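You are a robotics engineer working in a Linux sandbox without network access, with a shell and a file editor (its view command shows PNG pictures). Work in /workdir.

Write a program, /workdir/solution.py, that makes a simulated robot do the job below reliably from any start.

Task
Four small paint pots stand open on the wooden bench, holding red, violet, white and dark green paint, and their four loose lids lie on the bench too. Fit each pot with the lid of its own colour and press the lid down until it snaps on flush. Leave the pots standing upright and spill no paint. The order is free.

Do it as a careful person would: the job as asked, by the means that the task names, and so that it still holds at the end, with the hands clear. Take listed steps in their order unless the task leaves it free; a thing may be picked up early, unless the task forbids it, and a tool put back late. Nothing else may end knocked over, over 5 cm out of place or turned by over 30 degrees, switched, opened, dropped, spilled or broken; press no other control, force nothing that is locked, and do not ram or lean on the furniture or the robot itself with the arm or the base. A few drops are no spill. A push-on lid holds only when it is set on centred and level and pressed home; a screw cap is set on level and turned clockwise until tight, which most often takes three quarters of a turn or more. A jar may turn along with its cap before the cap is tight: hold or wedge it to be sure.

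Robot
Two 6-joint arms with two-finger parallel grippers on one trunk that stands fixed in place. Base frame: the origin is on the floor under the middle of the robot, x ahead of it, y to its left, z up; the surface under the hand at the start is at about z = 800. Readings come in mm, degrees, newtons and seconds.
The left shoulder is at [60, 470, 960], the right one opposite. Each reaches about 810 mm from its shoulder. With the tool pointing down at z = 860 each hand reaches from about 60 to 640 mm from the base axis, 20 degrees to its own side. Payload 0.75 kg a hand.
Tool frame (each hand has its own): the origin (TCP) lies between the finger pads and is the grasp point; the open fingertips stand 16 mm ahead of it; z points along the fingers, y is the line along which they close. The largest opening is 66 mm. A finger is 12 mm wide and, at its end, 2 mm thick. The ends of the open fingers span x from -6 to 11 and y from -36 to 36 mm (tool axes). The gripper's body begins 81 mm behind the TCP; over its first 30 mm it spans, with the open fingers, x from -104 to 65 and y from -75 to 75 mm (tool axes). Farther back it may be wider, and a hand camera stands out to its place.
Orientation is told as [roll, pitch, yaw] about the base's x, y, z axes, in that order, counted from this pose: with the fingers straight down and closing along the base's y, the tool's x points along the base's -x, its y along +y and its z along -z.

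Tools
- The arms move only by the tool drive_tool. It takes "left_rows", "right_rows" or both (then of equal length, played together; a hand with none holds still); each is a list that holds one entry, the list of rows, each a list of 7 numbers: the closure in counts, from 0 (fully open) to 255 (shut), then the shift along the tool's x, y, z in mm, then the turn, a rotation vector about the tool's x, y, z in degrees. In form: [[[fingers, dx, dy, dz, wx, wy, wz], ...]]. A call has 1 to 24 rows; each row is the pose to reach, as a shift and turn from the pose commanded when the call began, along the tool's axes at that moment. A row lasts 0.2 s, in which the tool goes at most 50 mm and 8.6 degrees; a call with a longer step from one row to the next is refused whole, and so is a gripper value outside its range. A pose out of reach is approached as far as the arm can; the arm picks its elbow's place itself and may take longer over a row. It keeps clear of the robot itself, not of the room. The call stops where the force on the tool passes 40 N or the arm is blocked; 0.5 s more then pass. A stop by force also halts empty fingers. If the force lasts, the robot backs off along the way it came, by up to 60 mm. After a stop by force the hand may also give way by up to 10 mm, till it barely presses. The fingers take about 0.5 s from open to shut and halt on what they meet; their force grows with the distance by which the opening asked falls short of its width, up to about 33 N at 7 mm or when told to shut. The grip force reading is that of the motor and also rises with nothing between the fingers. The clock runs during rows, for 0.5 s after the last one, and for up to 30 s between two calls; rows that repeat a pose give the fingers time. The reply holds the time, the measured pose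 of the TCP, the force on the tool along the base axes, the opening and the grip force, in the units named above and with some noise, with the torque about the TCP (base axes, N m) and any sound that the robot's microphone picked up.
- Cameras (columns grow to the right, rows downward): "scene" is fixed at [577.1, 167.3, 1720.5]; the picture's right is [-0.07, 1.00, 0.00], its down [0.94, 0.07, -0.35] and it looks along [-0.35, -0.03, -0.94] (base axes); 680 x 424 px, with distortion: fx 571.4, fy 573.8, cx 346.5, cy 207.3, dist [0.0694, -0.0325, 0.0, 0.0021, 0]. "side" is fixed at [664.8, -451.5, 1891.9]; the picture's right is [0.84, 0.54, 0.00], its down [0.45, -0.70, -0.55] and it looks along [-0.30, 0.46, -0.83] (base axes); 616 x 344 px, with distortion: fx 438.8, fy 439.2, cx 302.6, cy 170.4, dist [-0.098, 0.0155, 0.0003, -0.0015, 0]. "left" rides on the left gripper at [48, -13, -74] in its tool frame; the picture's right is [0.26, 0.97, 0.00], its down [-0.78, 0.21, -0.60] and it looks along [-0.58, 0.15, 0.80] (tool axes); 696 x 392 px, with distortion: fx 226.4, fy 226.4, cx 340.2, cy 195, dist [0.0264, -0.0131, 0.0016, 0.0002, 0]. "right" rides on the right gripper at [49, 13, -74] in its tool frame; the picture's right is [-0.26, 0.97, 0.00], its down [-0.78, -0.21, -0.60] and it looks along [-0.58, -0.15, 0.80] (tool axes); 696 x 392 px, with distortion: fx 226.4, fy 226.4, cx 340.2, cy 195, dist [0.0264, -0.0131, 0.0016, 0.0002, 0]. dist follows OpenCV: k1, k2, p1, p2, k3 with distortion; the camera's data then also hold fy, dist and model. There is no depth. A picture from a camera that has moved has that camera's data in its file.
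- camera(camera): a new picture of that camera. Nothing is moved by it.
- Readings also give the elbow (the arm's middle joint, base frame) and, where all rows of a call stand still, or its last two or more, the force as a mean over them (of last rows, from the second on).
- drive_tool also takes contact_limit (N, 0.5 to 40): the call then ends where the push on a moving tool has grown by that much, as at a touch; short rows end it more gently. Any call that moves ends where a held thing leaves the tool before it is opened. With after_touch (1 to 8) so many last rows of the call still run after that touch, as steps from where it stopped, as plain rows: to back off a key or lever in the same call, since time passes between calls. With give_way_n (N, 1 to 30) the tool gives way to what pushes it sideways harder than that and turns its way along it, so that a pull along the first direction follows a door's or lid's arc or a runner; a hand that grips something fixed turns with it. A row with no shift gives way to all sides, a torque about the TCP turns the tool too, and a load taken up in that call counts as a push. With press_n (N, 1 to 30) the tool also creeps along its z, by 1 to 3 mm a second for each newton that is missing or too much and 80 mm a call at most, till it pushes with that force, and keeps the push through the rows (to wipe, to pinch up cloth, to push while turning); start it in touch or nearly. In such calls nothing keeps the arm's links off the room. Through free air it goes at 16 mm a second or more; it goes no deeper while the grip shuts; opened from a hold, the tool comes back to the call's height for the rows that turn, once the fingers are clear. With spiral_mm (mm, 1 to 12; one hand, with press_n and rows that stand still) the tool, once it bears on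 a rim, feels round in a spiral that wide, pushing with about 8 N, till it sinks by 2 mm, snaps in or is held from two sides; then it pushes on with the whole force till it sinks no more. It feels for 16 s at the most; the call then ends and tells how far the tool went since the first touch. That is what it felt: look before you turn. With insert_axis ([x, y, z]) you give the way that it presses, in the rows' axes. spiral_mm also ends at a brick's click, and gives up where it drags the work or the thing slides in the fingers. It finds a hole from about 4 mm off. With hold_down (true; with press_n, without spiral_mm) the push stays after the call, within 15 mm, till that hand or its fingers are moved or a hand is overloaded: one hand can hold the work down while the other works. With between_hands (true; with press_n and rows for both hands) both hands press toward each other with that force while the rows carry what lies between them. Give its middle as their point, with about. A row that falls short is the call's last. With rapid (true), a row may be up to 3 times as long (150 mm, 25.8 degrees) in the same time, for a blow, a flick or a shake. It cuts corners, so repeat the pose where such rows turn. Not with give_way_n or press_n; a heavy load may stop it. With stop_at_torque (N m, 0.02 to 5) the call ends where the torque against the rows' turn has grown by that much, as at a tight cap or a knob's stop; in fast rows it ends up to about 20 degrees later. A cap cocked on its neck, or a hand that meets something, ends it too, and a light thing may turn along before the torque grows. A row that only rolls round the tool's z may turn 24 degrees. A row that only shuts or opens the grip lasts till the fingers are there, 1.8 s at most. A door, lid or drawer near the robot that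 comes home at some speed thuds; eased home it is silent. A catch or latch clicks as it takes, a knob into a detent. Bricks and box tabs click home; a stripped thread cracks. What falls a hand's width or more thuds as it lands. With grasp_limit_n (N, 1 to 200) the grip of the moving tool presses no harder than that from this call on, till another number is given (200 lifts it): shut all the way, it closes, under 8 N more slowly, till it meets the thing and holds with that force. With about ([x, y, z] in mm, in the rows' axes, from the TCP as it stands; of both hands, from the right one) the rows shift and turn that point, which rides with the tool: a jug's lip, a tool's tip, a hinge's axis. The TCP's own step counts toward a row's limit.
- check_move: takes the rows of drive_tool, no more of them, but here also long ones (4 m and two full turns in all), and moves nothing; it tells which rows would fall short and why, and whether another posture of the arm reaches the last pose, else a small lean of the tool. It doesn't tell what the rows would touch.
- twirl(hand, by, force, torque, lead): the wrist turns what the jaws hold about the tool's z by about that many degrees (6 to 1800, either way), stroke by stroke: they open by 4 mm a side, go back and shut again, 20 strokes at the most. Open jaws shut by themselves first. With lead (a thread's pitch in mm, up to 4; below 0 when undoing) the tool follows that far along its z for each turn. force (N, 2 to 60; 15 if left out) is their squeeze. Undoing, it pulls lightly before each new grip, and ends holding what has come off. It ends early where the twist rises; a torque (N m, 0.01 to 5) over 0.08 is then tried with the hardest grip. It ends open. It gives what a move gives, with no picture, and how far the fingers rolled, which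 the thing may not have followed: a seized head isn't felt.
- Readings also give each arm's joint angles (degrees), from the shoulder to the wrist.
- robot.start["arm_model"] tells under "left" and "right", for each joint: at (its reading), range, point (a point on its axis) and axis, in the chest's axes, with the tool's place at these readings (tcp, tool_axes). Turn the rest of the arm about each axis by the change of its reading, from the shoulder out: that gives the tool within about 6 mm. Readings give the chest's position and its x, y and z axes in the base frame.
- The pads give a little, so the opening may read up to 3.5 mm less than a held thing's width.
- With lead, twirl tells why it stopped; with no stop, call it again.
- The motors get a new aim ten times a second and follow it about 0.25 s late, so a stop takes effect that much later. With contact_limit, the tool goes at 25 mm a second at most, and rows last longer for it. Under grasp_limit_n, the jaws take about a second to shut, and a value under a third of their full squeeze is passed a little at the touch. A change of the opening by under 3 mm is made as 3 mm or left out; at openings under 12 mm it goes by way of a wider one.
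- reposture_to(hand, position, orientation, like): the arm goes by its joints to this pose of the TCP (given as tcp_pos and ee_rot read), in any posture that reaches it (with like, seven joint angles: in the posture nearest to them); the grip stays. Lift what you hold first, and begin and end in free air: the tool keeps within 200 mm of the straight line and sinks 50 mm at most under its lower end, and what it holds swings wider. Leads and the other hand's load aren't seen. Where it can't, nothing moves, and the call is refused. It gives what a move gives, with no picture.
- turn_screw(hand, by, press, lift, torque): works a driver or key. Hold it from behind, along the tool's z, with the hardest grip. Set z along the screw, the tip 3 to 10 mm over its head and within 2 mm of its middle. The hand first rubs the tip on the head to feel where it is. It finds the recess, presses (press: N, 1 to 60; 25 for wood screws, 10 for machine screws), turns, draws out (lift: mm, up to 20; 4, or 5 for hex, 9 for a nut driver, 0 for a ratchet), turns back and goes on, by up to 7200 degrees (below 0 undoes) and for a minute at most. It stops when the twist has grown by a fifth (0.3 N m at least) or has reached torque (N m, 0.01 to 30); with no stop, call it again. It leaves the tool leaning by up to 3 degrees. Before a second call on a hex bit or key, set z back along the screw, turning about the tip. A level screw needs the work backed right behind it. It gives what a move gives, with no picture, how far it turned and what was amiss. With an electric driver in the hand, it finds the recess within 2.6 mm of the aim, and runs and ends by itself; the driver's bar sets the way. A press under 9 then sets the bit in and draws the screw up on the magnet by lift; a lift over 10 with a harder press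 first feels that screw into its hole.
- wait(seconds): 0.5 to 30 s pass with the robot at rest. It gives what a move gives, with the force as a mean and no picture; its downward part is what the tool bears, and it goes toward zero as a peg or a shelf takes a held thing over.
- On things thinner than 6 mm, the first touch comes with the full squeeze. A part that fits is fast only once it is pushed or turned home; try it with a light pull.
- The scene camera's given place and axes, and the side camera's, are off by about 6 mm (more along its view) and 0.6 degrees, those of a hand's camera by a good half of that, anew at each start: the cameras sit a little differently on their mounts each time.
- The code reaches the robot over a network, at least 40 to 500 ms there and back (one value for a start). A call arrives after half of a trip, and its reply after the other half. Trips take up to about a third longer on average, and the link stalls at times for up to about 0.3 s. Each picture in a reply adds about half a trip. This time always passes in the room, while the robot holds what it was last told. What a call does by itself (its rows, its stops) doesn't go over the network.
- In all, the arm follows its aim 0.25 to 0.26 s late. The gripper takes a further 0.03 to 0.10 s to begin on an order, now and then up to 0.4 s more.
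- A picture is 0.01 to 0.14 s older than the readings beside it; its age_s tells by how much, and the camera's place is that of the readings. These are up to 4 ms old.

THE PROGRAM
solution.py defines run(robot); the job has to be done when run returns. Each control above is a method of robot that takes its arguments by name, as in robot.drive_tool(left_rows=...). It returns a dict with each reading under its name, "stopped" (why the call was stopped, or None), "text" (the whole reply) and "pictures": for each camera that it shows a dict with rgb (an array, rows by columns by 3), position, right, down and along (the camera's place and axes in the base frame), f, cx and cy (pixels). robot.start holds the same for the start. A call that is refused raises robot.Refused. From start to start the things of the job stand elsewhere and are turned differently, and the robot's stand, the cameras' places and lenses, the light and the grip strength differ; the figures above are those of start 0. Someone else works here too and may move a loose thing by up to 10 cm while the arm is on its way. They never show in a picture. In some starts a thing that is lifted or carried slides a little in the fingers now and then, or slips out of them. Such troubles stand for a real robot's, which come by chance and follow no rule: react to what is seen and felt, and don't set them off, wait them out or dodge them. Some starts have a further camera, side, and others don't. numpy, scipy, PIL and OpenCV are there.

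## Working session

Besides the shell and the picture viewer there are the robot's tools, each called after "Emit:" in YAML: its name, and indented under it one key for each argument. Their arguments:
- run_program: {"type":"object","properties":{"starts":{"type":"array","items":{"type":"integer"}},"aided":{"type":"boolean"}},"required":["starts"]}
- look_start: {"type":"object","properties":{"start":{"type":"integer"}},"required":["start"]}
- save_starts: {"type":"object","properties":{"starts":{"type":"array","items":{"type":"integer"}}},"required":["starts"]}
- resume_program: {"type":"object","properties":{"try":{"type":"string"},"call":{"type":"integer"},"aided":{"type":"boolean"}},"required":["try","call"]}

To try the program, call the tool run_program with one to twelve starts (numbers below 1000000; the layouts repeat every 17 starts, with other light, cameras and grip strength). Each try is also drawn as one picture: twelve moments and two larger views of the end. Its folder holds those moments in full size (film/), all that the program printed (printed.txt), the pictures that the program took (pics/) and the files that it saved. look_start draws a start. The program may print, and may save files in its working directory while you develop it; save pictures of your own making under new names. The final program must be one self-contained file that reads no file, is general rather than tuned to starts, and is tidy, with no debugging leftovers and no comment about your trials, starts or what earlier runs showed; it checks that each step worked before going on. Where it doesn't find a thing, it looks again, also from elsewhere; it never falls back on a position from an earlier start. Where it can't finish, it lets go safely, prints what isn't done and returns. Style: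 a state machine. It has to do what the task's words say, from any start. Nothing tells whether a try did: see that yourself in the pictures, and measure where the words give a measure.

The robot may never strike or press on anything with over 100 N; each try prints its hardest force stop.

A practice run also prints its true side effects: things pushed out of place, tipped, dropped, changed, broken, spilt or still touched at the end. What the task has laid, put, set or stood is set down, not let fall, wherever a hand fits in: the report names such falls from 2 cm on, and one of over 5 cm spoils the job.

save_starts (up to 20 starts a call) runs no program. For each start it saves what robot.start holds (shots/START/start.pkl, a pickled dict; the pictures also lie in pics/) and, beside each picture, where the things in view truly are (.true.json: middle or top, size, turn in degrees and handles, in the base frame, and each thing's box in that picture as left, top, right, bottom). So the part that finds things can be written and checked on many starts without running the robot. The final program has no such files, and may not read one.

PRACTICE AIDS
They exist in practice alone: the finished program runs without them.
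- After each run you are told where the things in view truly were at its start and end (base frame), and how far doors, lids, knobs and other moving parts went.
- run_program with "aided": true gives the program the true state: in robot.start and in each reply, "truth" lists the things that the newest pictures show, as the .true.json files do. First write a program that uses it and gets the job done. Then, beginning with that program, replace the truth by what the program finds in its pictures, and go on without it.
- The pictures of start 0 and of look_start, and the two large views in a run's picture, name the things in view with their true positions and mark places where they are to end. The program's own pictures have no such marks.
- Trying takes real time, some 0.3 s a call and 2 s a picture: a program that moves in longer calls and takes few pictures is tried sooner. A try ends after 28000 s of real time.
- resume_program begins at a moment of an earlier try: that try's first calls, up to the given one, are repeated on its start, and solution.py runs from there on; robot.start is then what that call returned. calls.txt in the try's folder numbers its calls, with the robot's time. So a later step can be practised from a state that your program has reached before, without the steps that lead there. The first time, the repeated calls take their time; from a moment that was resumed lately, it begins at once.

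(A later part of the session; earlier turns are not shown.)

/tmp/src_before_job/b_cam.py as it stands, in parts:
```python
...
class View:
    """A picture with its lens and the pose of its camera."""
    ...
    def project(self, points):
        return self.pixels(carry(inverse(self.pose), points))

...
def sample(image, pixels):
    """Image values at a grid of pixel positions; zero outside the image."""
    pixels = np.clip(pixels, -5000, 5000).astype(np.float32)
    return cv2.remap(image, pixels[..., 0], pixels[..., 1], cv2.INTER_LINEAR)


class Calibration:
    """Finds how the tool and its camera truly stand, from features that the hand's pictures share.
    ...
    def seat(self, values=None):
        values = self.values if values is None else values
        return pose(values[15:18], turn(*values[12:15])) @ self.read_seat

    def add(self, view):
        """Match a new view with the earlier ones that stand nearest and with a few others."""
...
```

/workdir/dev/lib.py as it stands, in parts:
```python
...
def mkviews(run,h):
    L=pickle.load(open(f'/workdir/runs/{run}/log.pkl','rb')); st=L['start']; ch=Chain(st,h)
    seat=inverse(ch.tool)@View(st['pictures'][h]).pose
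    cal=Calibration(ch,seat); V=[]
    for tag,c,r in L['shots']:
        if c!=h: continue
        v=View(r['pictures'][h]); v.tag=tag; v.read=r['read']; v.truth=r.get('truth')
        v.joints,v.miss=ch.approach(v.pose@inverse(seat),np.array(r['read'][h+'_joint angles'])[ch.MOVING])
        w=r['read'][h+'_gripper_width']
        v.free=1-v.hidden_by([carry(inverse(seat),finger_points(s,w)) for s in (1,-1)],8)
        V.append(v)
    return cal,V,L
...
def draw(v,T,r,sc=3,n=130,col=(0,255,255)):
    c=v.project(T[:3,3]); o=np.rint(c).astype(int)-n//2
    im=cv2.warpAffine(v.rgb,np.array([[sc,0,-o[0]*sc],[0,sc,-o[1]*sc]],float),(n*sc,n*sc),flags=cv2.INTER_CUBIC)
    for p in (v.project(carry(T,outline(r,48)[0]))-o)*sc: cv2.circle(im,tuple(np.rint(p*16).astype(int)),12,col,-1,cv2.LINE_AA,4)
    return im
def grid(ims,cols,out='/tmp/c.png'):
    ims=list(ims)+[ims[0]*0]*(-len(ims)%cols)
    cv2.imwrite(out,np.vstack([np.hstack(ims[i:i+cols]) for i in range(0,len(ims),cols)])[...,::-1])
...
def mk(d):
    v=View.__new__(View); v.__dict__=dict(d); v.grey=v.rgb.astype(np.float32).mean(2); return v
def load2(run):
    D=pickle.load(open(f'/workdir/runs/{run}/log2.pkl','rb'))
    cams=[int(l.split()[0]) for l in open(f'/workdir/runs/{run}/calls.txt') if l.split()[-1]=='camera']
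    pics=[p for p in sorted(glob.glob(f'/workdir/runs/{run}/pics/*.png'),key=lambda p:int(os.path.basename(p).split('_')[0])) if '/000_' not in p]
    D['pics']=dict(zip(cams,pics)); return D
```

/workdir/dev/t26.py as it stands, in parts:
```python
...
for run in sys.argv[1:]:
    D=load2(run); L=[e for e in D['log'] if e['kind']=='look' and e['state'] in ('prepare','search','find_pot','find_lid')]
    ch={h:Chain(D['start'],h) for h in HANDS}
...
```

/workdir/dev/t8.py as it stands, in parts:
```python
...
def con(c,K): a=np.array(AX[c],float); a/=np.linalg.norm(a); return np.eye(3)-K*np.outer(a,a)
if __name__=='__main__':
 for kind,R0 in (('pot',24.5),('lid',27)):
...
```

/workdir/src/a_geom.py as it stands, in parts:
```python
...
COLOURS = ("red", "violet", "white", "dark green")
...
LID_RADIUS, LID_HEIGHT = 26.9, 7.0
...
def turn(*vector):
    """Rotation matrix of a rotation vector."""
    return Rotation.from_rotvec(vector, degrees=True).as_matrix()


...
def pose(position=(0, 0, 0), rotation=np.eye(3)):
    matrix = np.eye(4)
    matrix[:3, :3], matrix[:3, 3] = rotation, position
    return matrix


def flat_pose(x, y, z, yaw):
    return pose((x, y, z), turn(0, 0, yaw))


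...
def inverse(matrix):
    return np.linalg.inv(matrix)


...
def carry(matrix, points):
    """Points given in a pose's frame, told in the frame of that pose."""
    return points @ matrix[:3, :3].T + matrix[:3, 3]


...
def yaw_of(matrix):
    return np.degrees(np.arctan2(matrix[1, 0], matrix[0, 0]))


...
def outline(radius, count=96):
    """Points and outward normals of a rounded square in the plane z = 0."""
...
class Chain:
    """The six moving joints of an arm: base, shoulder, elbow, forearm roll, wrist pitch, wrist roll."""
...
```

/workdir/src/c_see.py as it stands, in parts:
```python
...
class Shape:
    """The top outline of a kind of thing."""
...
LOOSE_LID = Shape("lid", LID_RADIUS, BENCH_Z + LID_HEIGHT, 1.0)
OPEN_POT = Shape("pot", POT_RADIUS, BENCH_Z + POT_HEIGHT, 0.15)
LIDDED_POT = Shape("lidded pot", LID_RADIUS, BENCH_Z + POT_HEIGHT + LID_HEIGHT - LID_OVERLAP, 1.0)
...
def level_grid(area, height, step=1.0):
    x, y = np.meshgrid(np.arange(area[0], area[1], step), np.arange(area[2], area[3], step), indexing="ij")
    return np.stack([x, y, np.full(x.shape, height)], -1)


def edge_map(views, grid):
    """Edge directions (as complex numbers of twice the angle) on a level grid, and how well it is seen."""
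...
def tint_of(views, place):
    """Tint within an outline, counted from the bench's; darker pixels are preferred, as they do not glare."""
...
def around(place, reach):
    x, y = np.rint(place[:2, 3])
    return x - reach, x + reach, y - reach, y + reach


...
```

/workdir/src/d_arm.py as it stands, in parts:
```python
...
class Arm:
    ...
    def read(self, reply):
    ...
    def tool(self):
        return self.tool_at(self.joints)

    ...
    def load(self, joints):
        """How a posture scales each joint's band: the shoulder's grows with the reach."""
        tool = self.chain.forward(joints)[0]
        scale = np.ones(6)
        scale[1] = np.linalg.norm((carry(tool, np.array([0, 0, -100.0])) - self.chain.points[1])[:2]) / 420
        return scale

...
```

```bash
cd /workdir/dev && cat > t29.py <<'EOF'
from lib import *
ims=[]
for run,ns in (('022_start0',(274,390)),('022_start2',(515,611))):
    D=load2(run); L=[e for e in D['log'] if e['kind']=='look']
    for n in ns:
        k=[e['n'] for e in L].index(n); e=L[k]; T=e['truth'][e['colour']+' pot lid']
        for f in (L[k],L[k-1],L[k-2]):
            v=mk(f['view']); P=flat_pose(*e['goal'][:2,3],807,yaw_of(e['goal']))
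            big=f is L[k]
            im=draw(v,P,LID_RADIUS,2 if big else 4,200 if big else 100); ims.append(im)
        S=[f for f in L[:k] if f['state']=='search' and f['hand']==e['hand']][-5:]
        S=sorted(S,key=lambda f:np.linalg.norm(f['view']['pose'][:3,3]-P[:3,3]))
        ims.append(draw(mk(S[0]['view']),P,LID_RADIUS,5,80) if S else ims[-1]*0)
grid(ims,4)
EOF
python3 t29.py
```

```text
(no output)
```

View /tmp/c.png

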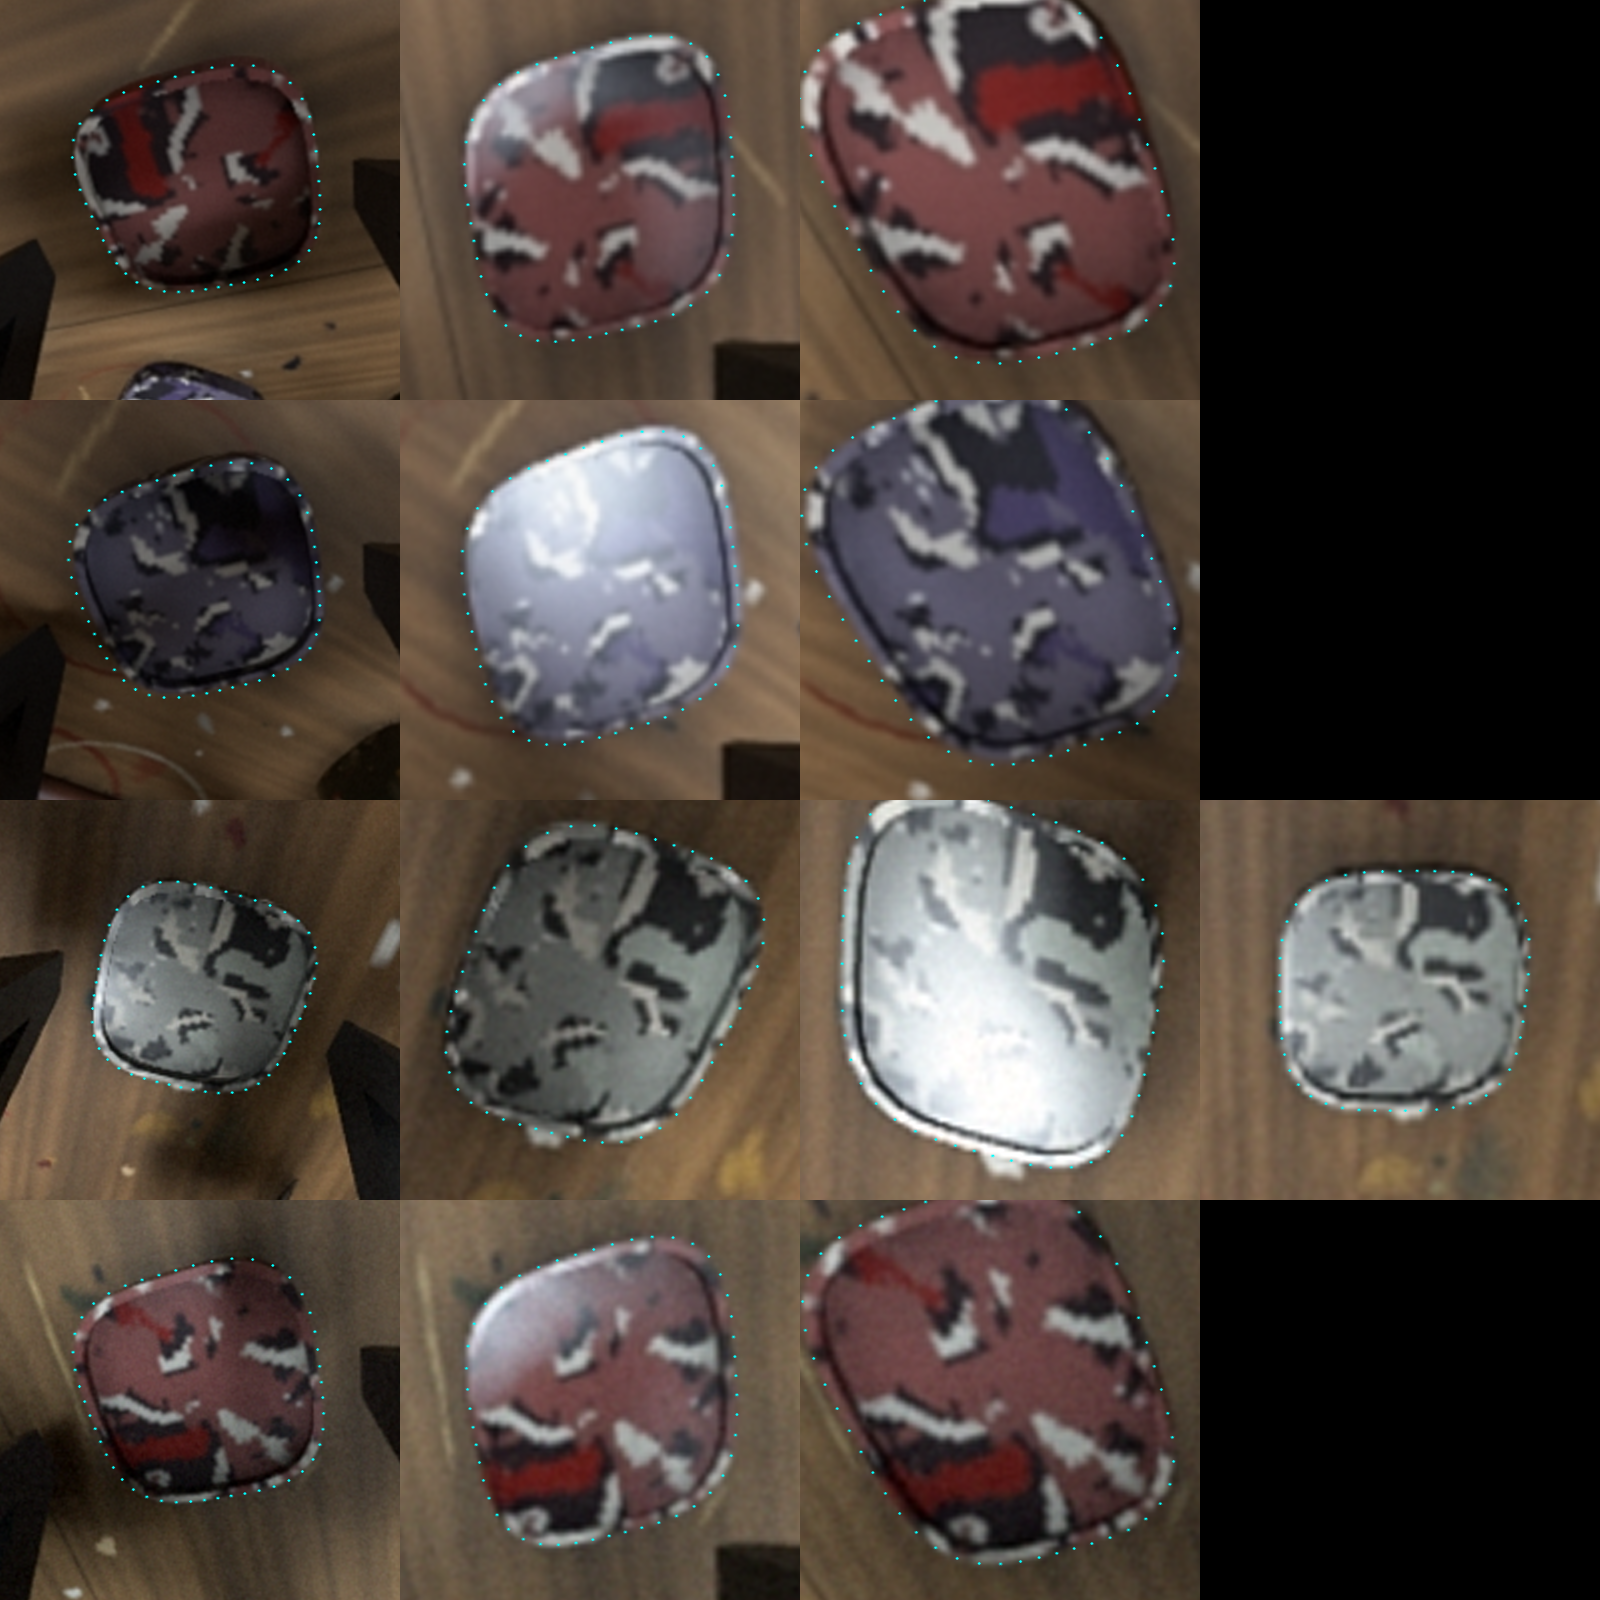

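```bash
cd /workdir/dev && cat > t30.py <<'EOF'
from lib import *
ims=[]
def rect(v,P):
    g=level_grid((-40,40,-40,40),0,0.25); return sample(v.rgb,v.project(carry(P,g)))
for run,ns in (('022_start0',((83,274),(135,390))),('022_start2',((82,515),(140,611)))):
    D=load2(run); L={e['n']:e for e in D['log'] if e['kind']=='look'}
    for a,b in ns:
        for n in (a,b):
            e=L[n]; ims.append(rect(mk(e['view']),e['goal']))
grid(ims,4)
EOF
python3 t30.py
```

```text
(no output)
```

View /tmp/c.png

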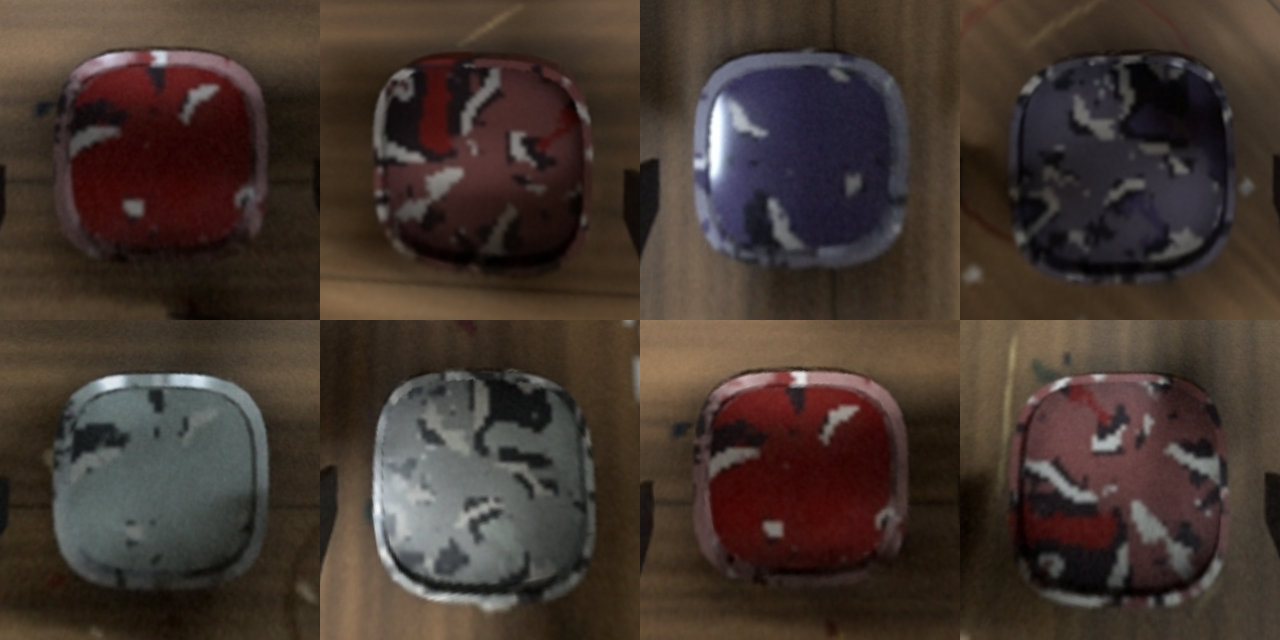

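```bash
cd /workdir/dev && ls ../runs/019_start*/*.pkl; cat > t31.py <<'EOF'
from lib import *
def peak(views,shape,P):
    margin=34; area=around(P,8)
    grid_=level_grid(np.add(area,[-margin,margin,-margin,margin]),shape.height); edges,cov=edge_map(views,grid_)
    parts=edges.real.astype(np.float32),edges.imag.astype(np.float32); rim,normals=outline(shape.radius,360); sc=[]
    for yaw in np.arange(-45,45,7.5):
        x,y,_=np.rint(rim@turn(0,0,yaw).T).astype(int).T+margin; t=np.zeros((2*margin+1,)*2,complex)
        np.add.at(t,(x,y),((normals[:,0]+1j*normals[:,1])*np.exp(1j*np.radians(yaw)))**2/len(rim))
        sc.append(sum(cv2.filter2D(p,-1,k.astype(np.float32)) for p,k in zip(parts,(t.real,t.imag))))
    b=np.max(sc,0)[margin:-margin,margin:-margin]; i=np.unravel_index(b.argmax(),b.shape)
    return b.max(), grid_[margin:-margin,margin:-margin][i][:2]-P[:2,3], cov[margin+8,margin+8]
if __name__=='__main__':
  for run in sys.argv[1:]:
    D=load2(run); L=[e for e in D['log'] if e['kind']=='look' and e['state'] in ('prepare','search','find_pot','find_lid','grasp') and e['grip'] is None]
    groups=[]
    for e in L:
        if groups and groups[-1][-1]['hand']==e['hand'] and groups[-1][-1]['state']==e['state'] and e['n']-groups[-1][-1]['n']<6: groups[-1].append(e)
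        else: groups.append([e])
    for g in groups:
        V=[mk(e['view']) for e in g]; T=g[-1]['truth']
        for c in COLOURS:
            l=T.get(c+' pot lid')
            if l and l.get('tilt',0)>170:
                P=flat_pose(*l['centre'][:2],807,0); R=[peak(V,Shape('x',r,h,1),P) for r,h in ((26.9,807),(26.9,805),(26.9,803.5),(26.4,803.5),(25,803))]
                if R[0][2]>0.15: print(g[0]['n'],g[0]['state'][:8],g[0]['hand'][0],len(g),c[:3],f'cov {R[0][2]:.1f}',' '.join(f'{r[0]:.2f}' for r in R),R[0][1],R[2][1],tint_of(V,P))
EOF
python3 t31.py 022_start0 022_start2
```

```text
../runs/019_start0/log2.pkl
../runs/019_start2/log2.pkl
../runs/019_start4/log2.pkl
../runs/019_start7/log2.pkl
180 find_lid r 2 red cov 1.6 0.33 0.34 0.35 0.33 0.26 [-8.  2.] [-8.  0.] [0.15 0.29]
180 find_lid r 2 vio cov 0.5 0.28 0.36 0.40 0.37 0.33 [-8.  0.] [-8. -1.] [-0.16  0.4 ]
187 grasp r 1 red cov 0.9 0.34 0.38 0.42 0.43 0.34 [-8.  3.] [-8. -2.] [0.11 0.28]
267 find_lid r 2 red cov 2.0 0.37 0.38 0.40 0.39 0.34 [-8. -2.] [-8. -1.] [0.18 0.26]
267 find_lid r 2 vio cov 1.4 0.29 0.34 0.40 0.39 0.35 [-8. -2.] [-8.  1.] [-0.19  0.4 ]
274 grasp r 1 red cov 1.0 0.33 0.36 0.46 0.39 0.34 [-8. -2.] [-8. -2.] [0.11 0.17]
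274 grasp r 1 vio cov 0.4 0.28 0.44 0.52 0.53 0.38 [-8.  1.] [-8. -1.] [-0.18  0.4 ]
383 find_lid r 2 vio cov 2.0 0.39 0.40 0.44 0.42 0.39 [-8. -3.] [-8. -2.] [-0.19  0.39]
390 grasp r 1 vio cov 1.0 0.28 0.30 0.34 0.34 0.34 [-8. -1.] [-8.  0.] [-0.13  0.32]
133 find_lid l 2 whi cov 0.7 0.51 0.47 0.49 0.44 0.43 [ 1. -3.] [ 3. -4.] [-0.24  0.26]
179 find_pot r 3 red cov 2.3 0.59 0.54 0.56 0.60 0.55 [0. 0.] [-1.  0.] [0.14 0.25]
188 find_lid r 2 whi cov 0.3 0.26 0.26 0.25 0.26 0.24 [2. 2.] [4. 3.] [-0.25  0.28]
219 search r 5 red cov 1.4 0.74 0.74 0.71 0.62 0.58 [ 0. -1.] [ 0. -1.] [-0.13  0.3 ]
235 search l 12 red cov 0.3 0.43 0.44 0.45 0.41 0.34 [-5.  5.] [-5.  1.] [0.18 0.24]
235 search l 12 whi cov 2.9 0.59 0.57 0.53 0.49 0.49 [ 1. -3.] [ 2. -3.] [-0.25  0.26]
272 search r 7 red cov 1.5 0.49 0.51 0.51 0.53 0.47 [0. 1.] [-1. -1.] [0.15 0.28]
304 find_lid l 2 whi cov 1.5 0.52 0.56 0.55 0.51 0.51 [-4. -1.] [-3. -3.] [-0.24  0.25]
372 search l 5 whi cov 2.0 0.58 0.53 0.52 0.49 0.48 [ 1. -3.] [ 2. -3.] [-0.25  0.26]
388 search r 10 red cov 2.1 0.74 0.73 0.68 0.65 0.60 [0. 0.] [-1. -1.] [-0.11  0.29]
388 search r 10 whi cov 0.3 0.31 0.29 0.29 0.31 0.29 [2. 2.] [3. 5.] [-0.25  0.24]
419 search l 12 red cov 0.3 0.41 0.44 0.45 0.43 0.35 [-3.  5.] [-4.  1.] [0.19 0.27]
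419 search l 12 whi cov 3.2 0.60 0.55 0.53 0.48 0.48 [ 1. -3.] [ 2. -3.] [-0.25  0.26]
456 search r 12 red cov 2.1 0.59 0.57 0.59 0.60 0.50 [0. 0.] [-1.  0.] [0.17 0.29]
493 search l 5 whi cov 2.9 0.58 0.54 0.52 0.52 0.51 [ 1. -3.] [-3. -3.] [-0.26  0.26]
508 find_lid l 2 whi cov 2.0 0.58 0.56 0.59 0.59 0.50 [ 0. -4.] [-2. -3.] [-0.23  0.25]
515 grasp l 1 whi cov 1.0 0.62 0.56 0.55 0.58 0.57 [ 1. -4.] [ 2. -3.] [-0.23  0.2 ]
604 find_lid r 2 red cov 2.0 0.55 0.53 0.52 0.51 0.42 [0. 0.] [ 0. -2.] [0.19 0.25]
611 grasp r 1 red cov 1.0 0.38 0.39 0.43 0.50 0.42 [0. 0.] [2. 0.] [0.2  0.26]
```

```bash
cd /workdir/dev && cat > t32.py <<'EOF'
from lib import *
def emap(views,grid_,shade,noise,blur,log):
    C=np.eye(3)-(1-shade)/3
    edges, cover = np.zeros(grid_.shape[:2], complex), np.zeros(grid_.shape[:2])
    for view in views:
        pixels = view.project(grid_); im=sample(view.rgb.astype(np.float32), pixels)
        if log: im=np.log(im+8)*80
        flat = cv2.GaussianBlur((im@C).astype(np.float32), (0, 0), blur)
        ax, ay = np.gradient(flat, axis=(0, 1)); sight = view.pose[:3, 3] - grid_
        sharp = np.minimum(view.focus[0] * sight[..., 2] / (sight ** 2).sum(-1), 1.0) ** 2
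        w = cv2.erode(sample(view.free, pixels), np.ones((7, 7), np.uint8)) * sharp
        edges += w * ((ax + 1j * ay) ** 2).sum(-1) / ((ax ** 2 + ay ** 2).sum(-1) + noise); cover += w
    return edges / (cover + 0.15), cover
def scores(views,area,h,*a):
    margin=34; grid_=level_grid(np.add(area,[-margin,margin,-margin,margin]),h); edges,cov=emap(views,grid_,*a)
    parts=edges.real.astype(np.float32),edges.imag.astype(np.float32); rim,normals=outline(LID_RADIUS,360); sc=[]
    for yaw in np.arange(-45,45,7.5):
        x,y,_=np.rint(rim@turn(0,0,yaw).T).astype(int).T+margin; t=np.zeros((2*margin+1,)*2,complex)
        np.add.at(t,(x,y),((normals[:,0]+1j*normals[:,1])*np.exp(1j*np.radians(yaw)))**2/len(rim))
        sc.append(sum(cv2.filter2D(p,-1,k.astype(np.float32)) for p,k in zip(parts,(t.real,t.imag))))
    I=np.s_[margin:-margin,margin:-margin]; return np.max(sc,0)[I],grid_[I],cov[I]
OPT=((807,1,30,0.9,0),(805,1,30,0.9,0),(805,0.2,3,1.2,1),(805,0.0,1.5,1.2,1),(803,0.0,1.5,1.5,1),(805,0.1,1.5,1.5,1))
for run in sys.argv[1:]:
    D=load2(run); L=[e for e in D['log'] if e['kind']=='look' and e['state'] in ('prepare','search','find_pot','find_lid','grasp') and e['grip'] is None]
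    groups=[]
    for e in L:
        if groups and groups[-1][-1]['hand']==e['hand'] and groups[-1][-1]['state']==e['state'] and e['n']-groups[-1][-1]['n']<6: groups[-1].append(e)
        else: groups.append([e])
    for g in groups:
        V=[mk(e['view']) for e in g]; T=g[-1]['truth']
        for c in COLOURS:
            l=T.get(c+' pot lid')
            if l and l.get('tilt',0)>170:
                P=flat_pose(*l['centre'][:2],807,0); s=''
                for o in OPT:
                    b,G,cov=scores(V,around(P,110),*o); near=np.linalg.norm(G[...,:2]-P[:2,3],axis=2)<18
                    far=np.all([np.linalg.norm(G[...,:2]-t['centre'][:2],axis=2)>(55 if 'paint' in n else 25) for n,t in T.items() if n.endswith(('pot lid','paint pot'))],0)
                    s+=f' | {b[near].max():.2f} {b[far].max():.2f}'
                if cov[110,110]>0.6: print(g[0]['n'],g[0]['state'][:8],g[0]['hand'][0],len(g),c[:3],s)
EOF
python3 t32.py 022_start0 022_start2 019_start7 019_start2 019_start0 019_start4 2>&1 | tail -50
```

```text
180 find_lid r 2 red  | 0.54 0.22 | 0.48 0.21 | 0.62 0.20 | 0.64 0.22 | 0.59 0.21 | 0.66 0.22
187 grasp r 1 red  | 0.42 0.26 | 0.48 0.22 | 0.49 0.17 | 0.45 0.19 | 0.40 0.19 | 0.48 0.19
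267 find_lid r 2 red  | 0.49 0.24 | 0.54 0.24 | 0.63 0.22 | 0.66 0.23 | 0.62 0.22 | 0.66 0.24
267 find_lid r 2 vio  | 0.58 0.24 | 0.57 0.24 | 0.80 0.22 | 0.85 0.25 | 0.84 0.25 | 0.84 0.24
274 grasp r 1 red  | 0.53 0.31 | 0.52 0.26 | 0.64 0.24 | 0.61 0.23 | 0.56 0.20 | 0.64 0.25
383 find_lid r 2 vio  | 0.62 0.23 | 0.58 0.23 | 0.83 0.25 | 0.88 0.27 | 0.87 0.27 | 0.87 0.26
390 grasp r 1 vio  | 0.46 0.22 | 0.47 0.22 | 0.77 0.25 | 0.83 0.28 | 0.81 0.29 | 0.81 0.28
133 find_lid l 2 whi  | 0.51 0.22 | 0.47 0.23 | 0.66 0.27 | 0.75 0.28 | 0.74 0.29 | 0.73 0.29
179 find_pot r 3 red  | 0.59 0.18 | 0.54 0.18 | 0.61 0.16 | 0.60 0.16 | 0.56 0.16 | 0.61 0.17
219 search r 5 red  | 0.74 0.20 | 0.74 0.19 | 0.75 0.15 | 0.76 0.15 | 0.74 0.15 | 0.76 0.15
235 search l 12 whi  | 0.59 0.25 | 0.57 0.27 | 0.77 0.22 | 0.85 0.25 | 0.84 0.26 | 0.84 0.25
272 search r 7 red  | 0.49 0.19 | 0.51 0.18 | 0.60 0.16 | 0.62 0.16 | 0.59 0.16 | 0.63 0.16
304 find_lid l 2 whi  | 0.52 0.27 | 0.56 0.27 | 0.71 0.27 | 0.79 0.30 | 0.78 0.29 | 0.78 0.30
372 search l 5 whi  | 0.58 0.24 | 0.53 0.25 | 0.74 0.25 | 0.83 0.27 | 0.81 0.29 | 0.81 0.27
388 search r 10 red  | 0.74 0.19 | 0.73 0.19 | 0.75 0.14 | 0.76 0.16 | 0.72 0.15 | 0.76 0.17
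419 search l 12 whi  | 0.60 0.26 | 0.55 0.27 | 0.77 0.23 | 0.86 0.24 | 0.84 0.26 | 0.84 0.25
456 search r 12 red  | 0.59 0.18 | 0.57 0.18 | 0.64 0.16 | 0.66 0.17 | 0.62 0.16 | 0.66 0.17
493 search l 5 whi  | 0.58 0.24 | 0.54 0.25 | 0.75 0.26 | 0.84 0.27 | 0.81 0.30 | 0.82 0.28
508 find_lid l 2 whi  | 0.58 0.24 | 0.56 0.24 | 0.75 0.23 | 0.82 0.22 | 0.81 0.22 | 0.81 0.24
515 grasp l 1 whi  | 0.62 0.28 | 0.56 0.28 | 0.76 0.26 | 0.81 0.26 | 0.80 0.26 | 0.80 0.27
604 find_lid r 2 red  | 0.55 0.22 | 0.53 0.22 | 0.61 0.21 | 0.64 0.18 | 0.58 0.17 | 0.63 0.20
611 grasp r 1 red  | 0.38 0.23 | 0.39 0.24 | 0.52 0.17 | 0.55 0.17 | 0.48 0.16 | 0.53 0.15
```

```bash
cd /workdir/dev && ls ../runs/*/log2.pkl && cat > t33.py <<'EOF'
from lib import *
src=open('t32.py').read().split('OPT=')[0].replace('def scores(views,area,h,*a)','def scores(views,area,R,h,*a)').replace('outline(LID_RADIUS,360)','outline(R,360)'); exec(src)
OPT=((1,30,0.9,0),(0.1,1.5,1.3,1),(0.25,3,1.2,1))
from collections import defaultdict
S=defaultdict(list)
for run in sys.argv[1:]:
    D=load2(run); L=[e for e in D['log'] if e['kind']=='look' and e['state'] in ('prepare','search','find_pot','find_lid') and e['grip'] is None]
    groups=[]
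    for e in L:
        if groups and groups[-1][-1]['hand']==e['hand'] and groups[-1][-1]['state']==e['state'] and e['n']-groups[-1][-1]['n']<6: groups[-1].append(e)
        else: groups.append([e])
    for g in groups:
        V=[mk(e['view']) for e in g]; T=g[-1]['truth']
        if g[0]['state']=='prepare':
            h=g[0]['hand']; ch=Chain(D['start'],h); cal=Calibration(ch,inverse(ch.tool)@View(D['start']['pictures'][h]).pose)
            nx=[e for e in D['log'] if e['kind']=='look' and e['hand']==h and e['n']>g[-1]['n']]
            if not nx: continue
            cal.values=nx[0]['values']
            for v in V: v.pose=cal.tool(v.joints)@cal.seat()
        for c in COLOURS:
            l,p=T.get(c+' pot lid'),T.get(c+' paint pot')
            if not l or not p: continue
            on=np.hypot(*np.subtract(l['centre'],p['centre'])[:2])<8 and 850<l['centre'][2]<870
            items=[('lidded' if on else 'open',p,(OPEN_POT,LIDDED_POT,LOOSE_LID))]+([('lid' if l['tilt']<90 else 'under',l,(LOOSE_LID,OPEN_POT,LIDDED_POT))] if l['centre'][2]<810 else [])
            for kind,t,shapes in items:
                P=flat_pose(*t['centre'][:2],807,0)
                for sh in shapes:
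                    r=[scores(V,around(P,22),sh.radius,sh.height,*o) for o in OPT]
                    if r[0][2][22,22]>0.9: S[kind,sh.name,c].append([x[0].max() for x in r])
for k in sorted(S):
    a=np.array(S[k]); print(k,len(a),' | '.join(str(np.percentile(a[:,i],[0,10,50,100]).round(2)) for i in range(len(OPT))))
EOF
time python3 t33.py 019_start0 019_start2 019_start4 019_start7 020_start0 020_start2 020_start4 020_start7 022_start0 022_start2 2>&1 | tail -60
```

```text
../runs/018_start0/log2.pkl
../runs/019_start0/log2.pkl
../runs/019_start2/log2.pkl
../runs/019_start4/log2.pkl
../runs/019_start7/log2.pkl
../runs/020_start0/log2.pkl
../runs/020_start2/log2.pkl
../runs/020_start4/log2.pkl
../runs/020_start7/log2.pkl
../runs/022_start0/log2.pkl
../runs/022_start2/log2.pkl
('lid', 'lid', 'dark green') 19 [0.48 0.54 0.72 0.76] | [0.52 0.59 0.82 0.89] | [0.51 0.58 0.79 0.85]
('lid', 'lid', 'red') 16 [0.44 0.64 0.72 0.75] | [0.51 0.68 0.72 0.77] | [0.5  0.68 0.72 0.76]
('lid', 'lid', 'violet') 21 [0.58 0.73 0.79 0.85] | [0.6  0.83 0.88 0.92] | [0.59 0.81 0.86 0.89]
('lid', 'lid', 'white') 17 [0.76 0.82 0.84 0.87] | [0.78 0.86 0.88 0.9 ] | [0.78 0.85 0.87 0.88]
('lid', 'lidded pot', 'dark green') 19 [0.1  0.13 0.18 0.22] | [0.1  0.12 0.18 0.23] | [0.11 0.13 0.18 0.21]
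('lid', 'lidded pot', 'red') 16 [0.13 0.16 0.18 0.28] | [0.12 0.15 0.2  0.26] | [0.12 0.15 0.19 0.27]
('lid', 'lidded pot', 'violet') 20 [0.13 0.16 0.21 0.26] | [0.15 0.18 0.23 0.29] | [0.14 0.18 0.22 0.27]
('lid', 'lidded pot', 'white') 16 [0.15 0.15 0.18 0.25] | [0.14 0.15 0.18 0.27] | [0.14 0.15 0.18 0.24]
('lid', 'pot', 'dark green') 22 [0.09 0.16 0.22 0.28] | [0.12 0.14 0.22 0.37] | [0.1  0.13 0.22 0.34]
('lid', 'pot', 'red') 16 [0.13 0.18 0.21 0.27] | [0.13 0.15 0.24 0.3 ] | [0.14 0.16 0.23 0.28]
('lid', 'pot', 'violet') 20 [0.15 0.2  0.24 0.27] | [0.16 0.22 0.28 0.34] | [0.16 0.2  0.27 0.3 ]
('lid', 'pot', 'white') 16 [0.14 0.19 0.22 0.33] | [0.13 0.17 0.23 0.34] | [0.11 0.18 0.22 0.32]
('lidded', 'lid', 'dark green') 4 [0.26 0.27 0.29 0.31] | [0.26 0.26 0.33 0.42] | [0.29 0.29 0.33 0.39]
('lidded', 'lid', 'red') 4 [0.24 0.24 0.26 0.36] | [0.28 0.28 0.3  0.39] | [0.27 0.28 0.29 0.4 ]
('lidded', 'lid', 'violet') 6 [0.22 0.23 0.27 0.33] | [0.23 0.23 0.25 0.31] | [0.24 0.24 0.28 0.3 ]
('lidded', 'lid', 'white') 13 [0.15 0.16 0.28 0.34] | [0.15 0.18 0.24 0.31] | [0.19 0.2  0.26 0.36]
('lidded', 'lidded pot', 'dark green') 4 [0.64 0.64 0.69 0.74] | [0.83 0.85 0.89 0.9 ] | [0.81 0.82 0.85 0.87]
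('lidded', 'lidded pot', 'red') 4 [0.45 0.49 0.63 0.71] | [0.64 0.65 0.72 0.77] | [0.61 0.61 0.68 0.76]
('lidded', 'lidded pot', 'violet') 9 [0.62 0.68 0.7  0.81] | [0.72 0.72 0.76 0.88] | [0.71 0.71 0.75 0.87]
('lidded', 'lidded pot', 'white') 10 [0.46 0.71 0.77 0.82] | [0.5  0.72 0.81 0.87] | [0.49 0.72 0.8  0.85]
('lidded', 'pot', 'dark green') 4 [0.63 0.64 0.65 0.67] | [0.75 0.76 0.8  0.8 ] | [0.74 0.74 0.76 0.77]
('lidded', 'pot', 'red') 4 [0.56 0.58 0.62 0.64] | [0.65 0.66 0.7  0.73] | [0.63 0.64 0.68 0.7 ]
('lidded', 'pot', 'violet') 9 [0.56 0.57 0.59 0.68] | [0.63 0.63 0.65 0.78] | [0.6  0.61 0.64 0.73]
('lidded', 'pot', 'white') 10 [0.37 0.43 0.5  0.55] | [0.41 0.42 0.46 0.48] | [0.4  0.42 0.45 0.5 ]
('open', 'lid', 'dark green') 23 [0.13 0.19 0.3  0.48] | [0.2  0.21 0.38 0.58] | [0.2  0.23 0.43 0.58]
('open', 'lid', 'red') 19 [0.19 0.25 0.33 0.5 ] | [0.21 0.31 0.46 0.6 ] | [0.2  0.3  0.43 0.59]
('open', 'lid', 'violet') 15 [0.2  0.21 0.33 0.4 ] | [0.24 0.24 0.4  0.45] | [0.23 0.24 0.41 0.45]
('open', 'lid', 'white') 29 [0.2  0.23 0.3  0.45] | [0.13 0.17 0.29 0.42] | [0.21 0.22 0.31 0.43]
('open', 'lidded pot', 'dark green') 20 [0.35 0.38 0.42 0.61] | [0.45 0.47 0.52 0.82] | [0.43 0.44 0.49 0.79]
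('open', 'lidded pot', 'red') 18 [0.34 0.35 0.38 0.43] | [0.43 0.43 0.45 0.5 ] | [0.41 0.42 0.43 0.48]
('open', 'lidded pot', 'violet') 18 [0.29 0.32 0.36 0.43] | [0.41 0.43 0.5  0.63] | [0.4  0.41 0.45 0.55]
('open', 'lidded pot', 'white') 27 [0.26 0.27 0.3  0.42] | [0.4  0.43 0.48 0.58] | [0.38 0.39 0.41 0.5 ]
('open', 'pot', 'dark green') 21 [0.54 0.6  0.76 0.86] | [0.63 0.72 0.88 0.94] | [0.62 0.71 0.87 0.93]
('open', 'pot', 'red') 18 [0.59 0.61 0.66 0.73] | [0.71 0.74 0.77 0.85] | [0.69 0.71 0.76 0.84]
('open', 'pot', 'violet') 18 [0.39 0.55 0.69 0.77] | [0.44 0.66 0.9  0.91] | [0.43 0.64 0.87 0.89]
('open', 'pot', 'white') 27 [0.43 0.54 0.62 0.7 ] | [0.53 0.75 0.82 0.87] | [0.51 0.73 0.78 0.82]
('under', 'lid', 'red') 8 [0.49 0.49 0.57 0.74] | [0.64 0.65 0.68 0.78] | [0.61 0.62 0.66 0.77]
('under', 'lid', 'violet') 2 [0.58 0.58 0.6  0.62] | [0.84 0.85 0.86 0.87] | [0.8  0.8  0.81 0.83]
('under', 'lid', 'white') 6 [0.52 0.55 0.58 0.6 ] | [0.78 0.8  0.83 0.84] | [0.71 0.73 0.76 0.77]
('under', 'lidded pot', 'red') 7 [0.14 0.14 0.17 0.26] | [0.13 0.14 0.17 0.29] | [0.12 0.14 0.16 0.28]
('under', 'lidded pot', 'violet') 2 [0.17 0.17 0.17 0.17] | [0.21 0.21 0.22 0.23] | [0.19 0.19 0.2  0.2 ]
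('under', 'lidded pot', 'white') 6 [0.15 0.16 0.18 0.2 ] | [0.16 0.17 0.21 0.24] | [0.15 0.16 0.19 0.22]
('under', 'pot', 'red') 7 [0.16 0.18 0.22 0.28] | [0.2  0.21 0.27 0.34] | [0.18 0.19 0.24 0.32]
('under', 'pot', 'violet') 2 [0.19 0.19 0.19 0.2 ] | [0.23 0.23 0.23 0.24] | [0.22 0.22 0.22 0.22]
('under', 'pot', 'white') 6 [0.21 0.21 0.22 0.25] | [0.22 0.23 0.26 0.28] | [0.21 0.22 0.24 0.25]
real	2m58.060s
user	2m56.764s
sys	0m1.314s
```

```bash
cd /workdir/dev && python3 - <<'EOF'
s=open('t33.py').read()
s=s[:s.index("            on=np.hypot")]+'''            off=np.hypot(*np.subtract(l['centre'],p['centre'])[:2]); on=off<30 and 850<l['centre'][2]<870
            kind='open' if not on else 'lidded' if off<2 else 'askew'
            P=flat_pose(*p['centre'][:2],807,0)
            r=[[scores(V,around(P,28),sh.radius,sh.height,*o) for o in OPT] for sh in (OPEN_POT,LIDDED_POT,LOOSE_LID)]
            if r[0][0][2][28,28]>0.5: S[kind].append([[x[0].max() for x in y] for y in r])
pickle.dump(dict(S),open('/tmp/S.pkl','wb'))
for k in sorted(S):
    a=np.array(S[k])
    for nm,d in (('lidded-open',a[:,1]-a[:,0]),('loose-best',a[:,2]-a[:,:2].max(1))):
        print(k,nm,len(a),' | '.join(str(np.percentile(d[:,i],[0,10,50,90,100]).round(2)) for i in range(len(OPT))))
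print(np.array(S['askew']).round(2).reshape(-1,9))
'''
open('t34.py','w').write(s)
EOF
time python3 t34.py 019_start0 019_start2 019_start4 019_start7 020_start0 020_start2 020_start4 020_start7 022_start0 022_start2 2>&1 | tail -60
```

```text
askew lidded-open 8 [-0.12 -0.11 -0.04  0.02  0.02] | [-0.02  0.02  0.06  0.08  0.08] | [-0.03 -0.01  0.04  0.06  0.06]
askew loose-best 8 [-0.45 -0.45 -0.4  -0.29 -0.25] | [-0.6  -0.6  -0.5  -0.36 -0.34] | [-0.56 -0.56 -0.46 -0.33 -0.33]
lidded lidded-open 41 [-0.12 -0.01  0.11  0.26  0.38] | [-0.03  0.04  0.1   0.35  0.4 ] | [-0.05  0.05  0.12  0.33  0.4 ]
lidded loose-best 41 [-0.61 -0.56 -0.42 -0.21 -0.08] | [-0.65 -0.59 -0.48 -0.28 -0.18] | [-0.62 -0.58 -0.45 -0.26 -0.12]
open lidded-open 97 [-0.46 -0.38 -0.3  -0.18 -0.03] | [-0.47 -0.42 -0.32 -0.19 -0.02] | [-0.49 -0.43 -0.35 -0.24 -0.02]
open loose-best 97 [-0.53 -0.48 -0.31 -0.18 -0.04] | [-0.67 -0.57 -0.45 -0.27 -0.1 ] | [-0.63 -0.53 -0.4  -0.27 -0.08]
[[0.6  0.73 0.73 0.56 0.81 0.77 0.19 0.3  0.27]
 [0.54 0.63 0.62 0.56 0.7  0.68 0.25 0.2  0.25]
 [0.61 0.74 0.73 0.56 0.82 0.79 0.16 0.23 0.23]
 [0.62 0.73 0.72 0.58 0.81 0.78 0.2  0.2  0.22]
 [0.48 0.51 0.52 0.5  0.55 0.54 0.25 0.19 0.21]
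 [0.63 0.72 0.69 0.52 0.69 0.65 0.24 0.37 0.36]
 [0.59 0.73 0.72 0.47 0.77 0.73 0.14 0.23 0.23]
 [0.64 0.72 0.71 0.61 0.78 0.74 0.25 0.32 0.32]]
real	2m2.293s
user	2m0.219s
sys	0m1.935s
```

```bash
cd /workdir && git status 2>/dev/null | head -1; diff -r src src_bak1 | head -120; python3 - <<'EOF'
import pickle,numpy as np
S=pickle.load(open('/tmp/S.pkl','rb')); a=np.array(S['open']); d=a[:,1,1]-a[:,0,1]
print(a[d>-0.2][:,:,1].round(2))
a=np.array(S['lidded']); d=a[:,1,1]-a[:,0,1]
print(a[d<0.06][:,:,1].round(2))
EOF
```

```text
diff -r src/c_see.py src_bak1/c_see.py
61c61,62
< # How far a fit may shift and turn a thing that stands on the bench; seen from close by, its size tells its distance.
---
> # How far a fit may shift and turn a thing: one that stands on the bench, the same seen so close that its size
> # tells its distance, and one that may lie on something else.
63a65
> ASKEW = [9, 9, 4, 6, 6, 9]
143,145c145,146
<     # A lid on a pot can pass for a rim, and the paint in a pot for a lid on the bench; not so the other way round.
<     precedence = {LIDDED_POT: 0.45, OPEN_POT: 0.2, LOOSE_LID: 0.0}
<     peaks.sort(key=lambda peak: -peak[2] - precedence[peak[0]])
---
>     # The paint in a pot can pass for a lid on the bench, so pots go first.
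>     peaks.sort(key=lambda peak: -peak[2] - 0.2 * (peak[0] is not LOOSE_LID))
178c179
<     STEP = 0.6
---
>     STEP, LEAST_LIKENESS = 0.6, 0.33
225c226
<         return place if likeness > 0.25 else None
---
>         return place if likeness > self.LEAST_LIKENESS else None
230,231c231
<     tilts = (0, 0), (7, 0), (-7, 0), (0, 7), (0, -7)
<     planes = [nudged(guess, [0, 0, depth, *tilt, yaw]) for depth, tilt, yaw in product(np.linspace(-0.7, 0.7, 7) * reach, tilts, (-6, 0, 6))]
---
>     planes = [nudged(guess, [0, 0, depth, 0, 0, yaw]) for depth, yaw in product(np.linspace(-reach, reach, 7) * 0.7, (-6, 0, 6))]
233,234c233,234
<     *_, (_, _, second), (face, place, best) = sorted(matches, key=lambda match: match[2])
<     return (face, place) if 2 * best - second > 0.47 else (None, None)
---
>     face, place, likeness = max(matches, key=lambda match: match[2])
>     return (face, place) if likeness > LidFace.LEAST_LIKENESS else (None, None)
diff -r src/d_arm.py src_bak1/d_arm.py
46,47d45
<         if reply.get("stopped"):
<             self.aim = self.joints
66c64
<         return self.closure > 0 and self.opening > LID_RADIUS + POT_RADIUS - 1.5
---
>         return self.closure > 0 and self.opening > 2 * LID_RADIUS - 8
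91c89
<             self.aim = part[-1]
---
>             self.aim = self.joints_in(reply) if reply["stopped"] else part[-1]
181,184c179
<         """Push straight down from a posture, each joint taking its share. False on a stop.
< 
<         The push eases off within the same call, because a snap between two calls would not be heard.
<         """
---
>         """Aim at a posture and, on top, for a downward force, each joint taking its share. False on a stop."""
186,188c181,182
<         idle = posture + self.lead(posture, np.eye(6)[1] * np.sign(torques[1]))
<         full, eased = (idle + share * torques / self.STIFFNESS for share in (1.0, 0.4))
<         return self.send([*np.linspace(self.aim, full, 4)[1:], *[full] * 6, eased, eased])
---
>         aim = posture + self.lead(posture, np.eye(6)[1] * np.sign(torques[1])) + torques / self.STIFFNESS
>         return self.send(list(np.linspace(self.aim, aim, 4)[1:]) + [aim] * 2)
201,209c195
<         def within(tolerance):
<             miss = error(self.joints)
<             return np.hypot(*miss[:2]) < tolerance and abs(miss[2]) < 1 + tolerance
< 
<         for attempt in range(10):
<             if within(0.3 + 0.04 * attempt):
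<                 self.look()
<                 if within(0.6 + 0.04 * attempt):
<                     return
---
>         for attempt in range(8):
210a197,198
>             if np.hypot(*miss[:2]) < 0.3 + 0.04 * attempt and abs(miss[2]) < 1.2:
>                 return
[[0.34 0.3  0.21]
 [0.44 0.42 0.34]
 [0.68 0.48 0.3 ]
 [0.53 0.48 0.21]
 [0.76 0.62 0.24]
 [0.56 0.41 0.28]
 [0.36 0.32 0.22]
 [0.44 0.41 0.32]
 [0.74 0.55 0.35]
 [0.67 0.48 0.29]
 [0.62 0.47 0.26]
 [0.53 0.4  0.32]]
[[0.36 0.41 0.15]
 [0.69 0.75 0.33]
 [0.65 0.67 0.28]
 [0.67 0.64 0.39]
 [0.51 0.49 0.2 ]
 [0.52 0.56 0.23]
 [0.42 0.41 0.25]
 [0.73 0.77 0.3 ]
 [0.73 0.77 0.3 ]]
```

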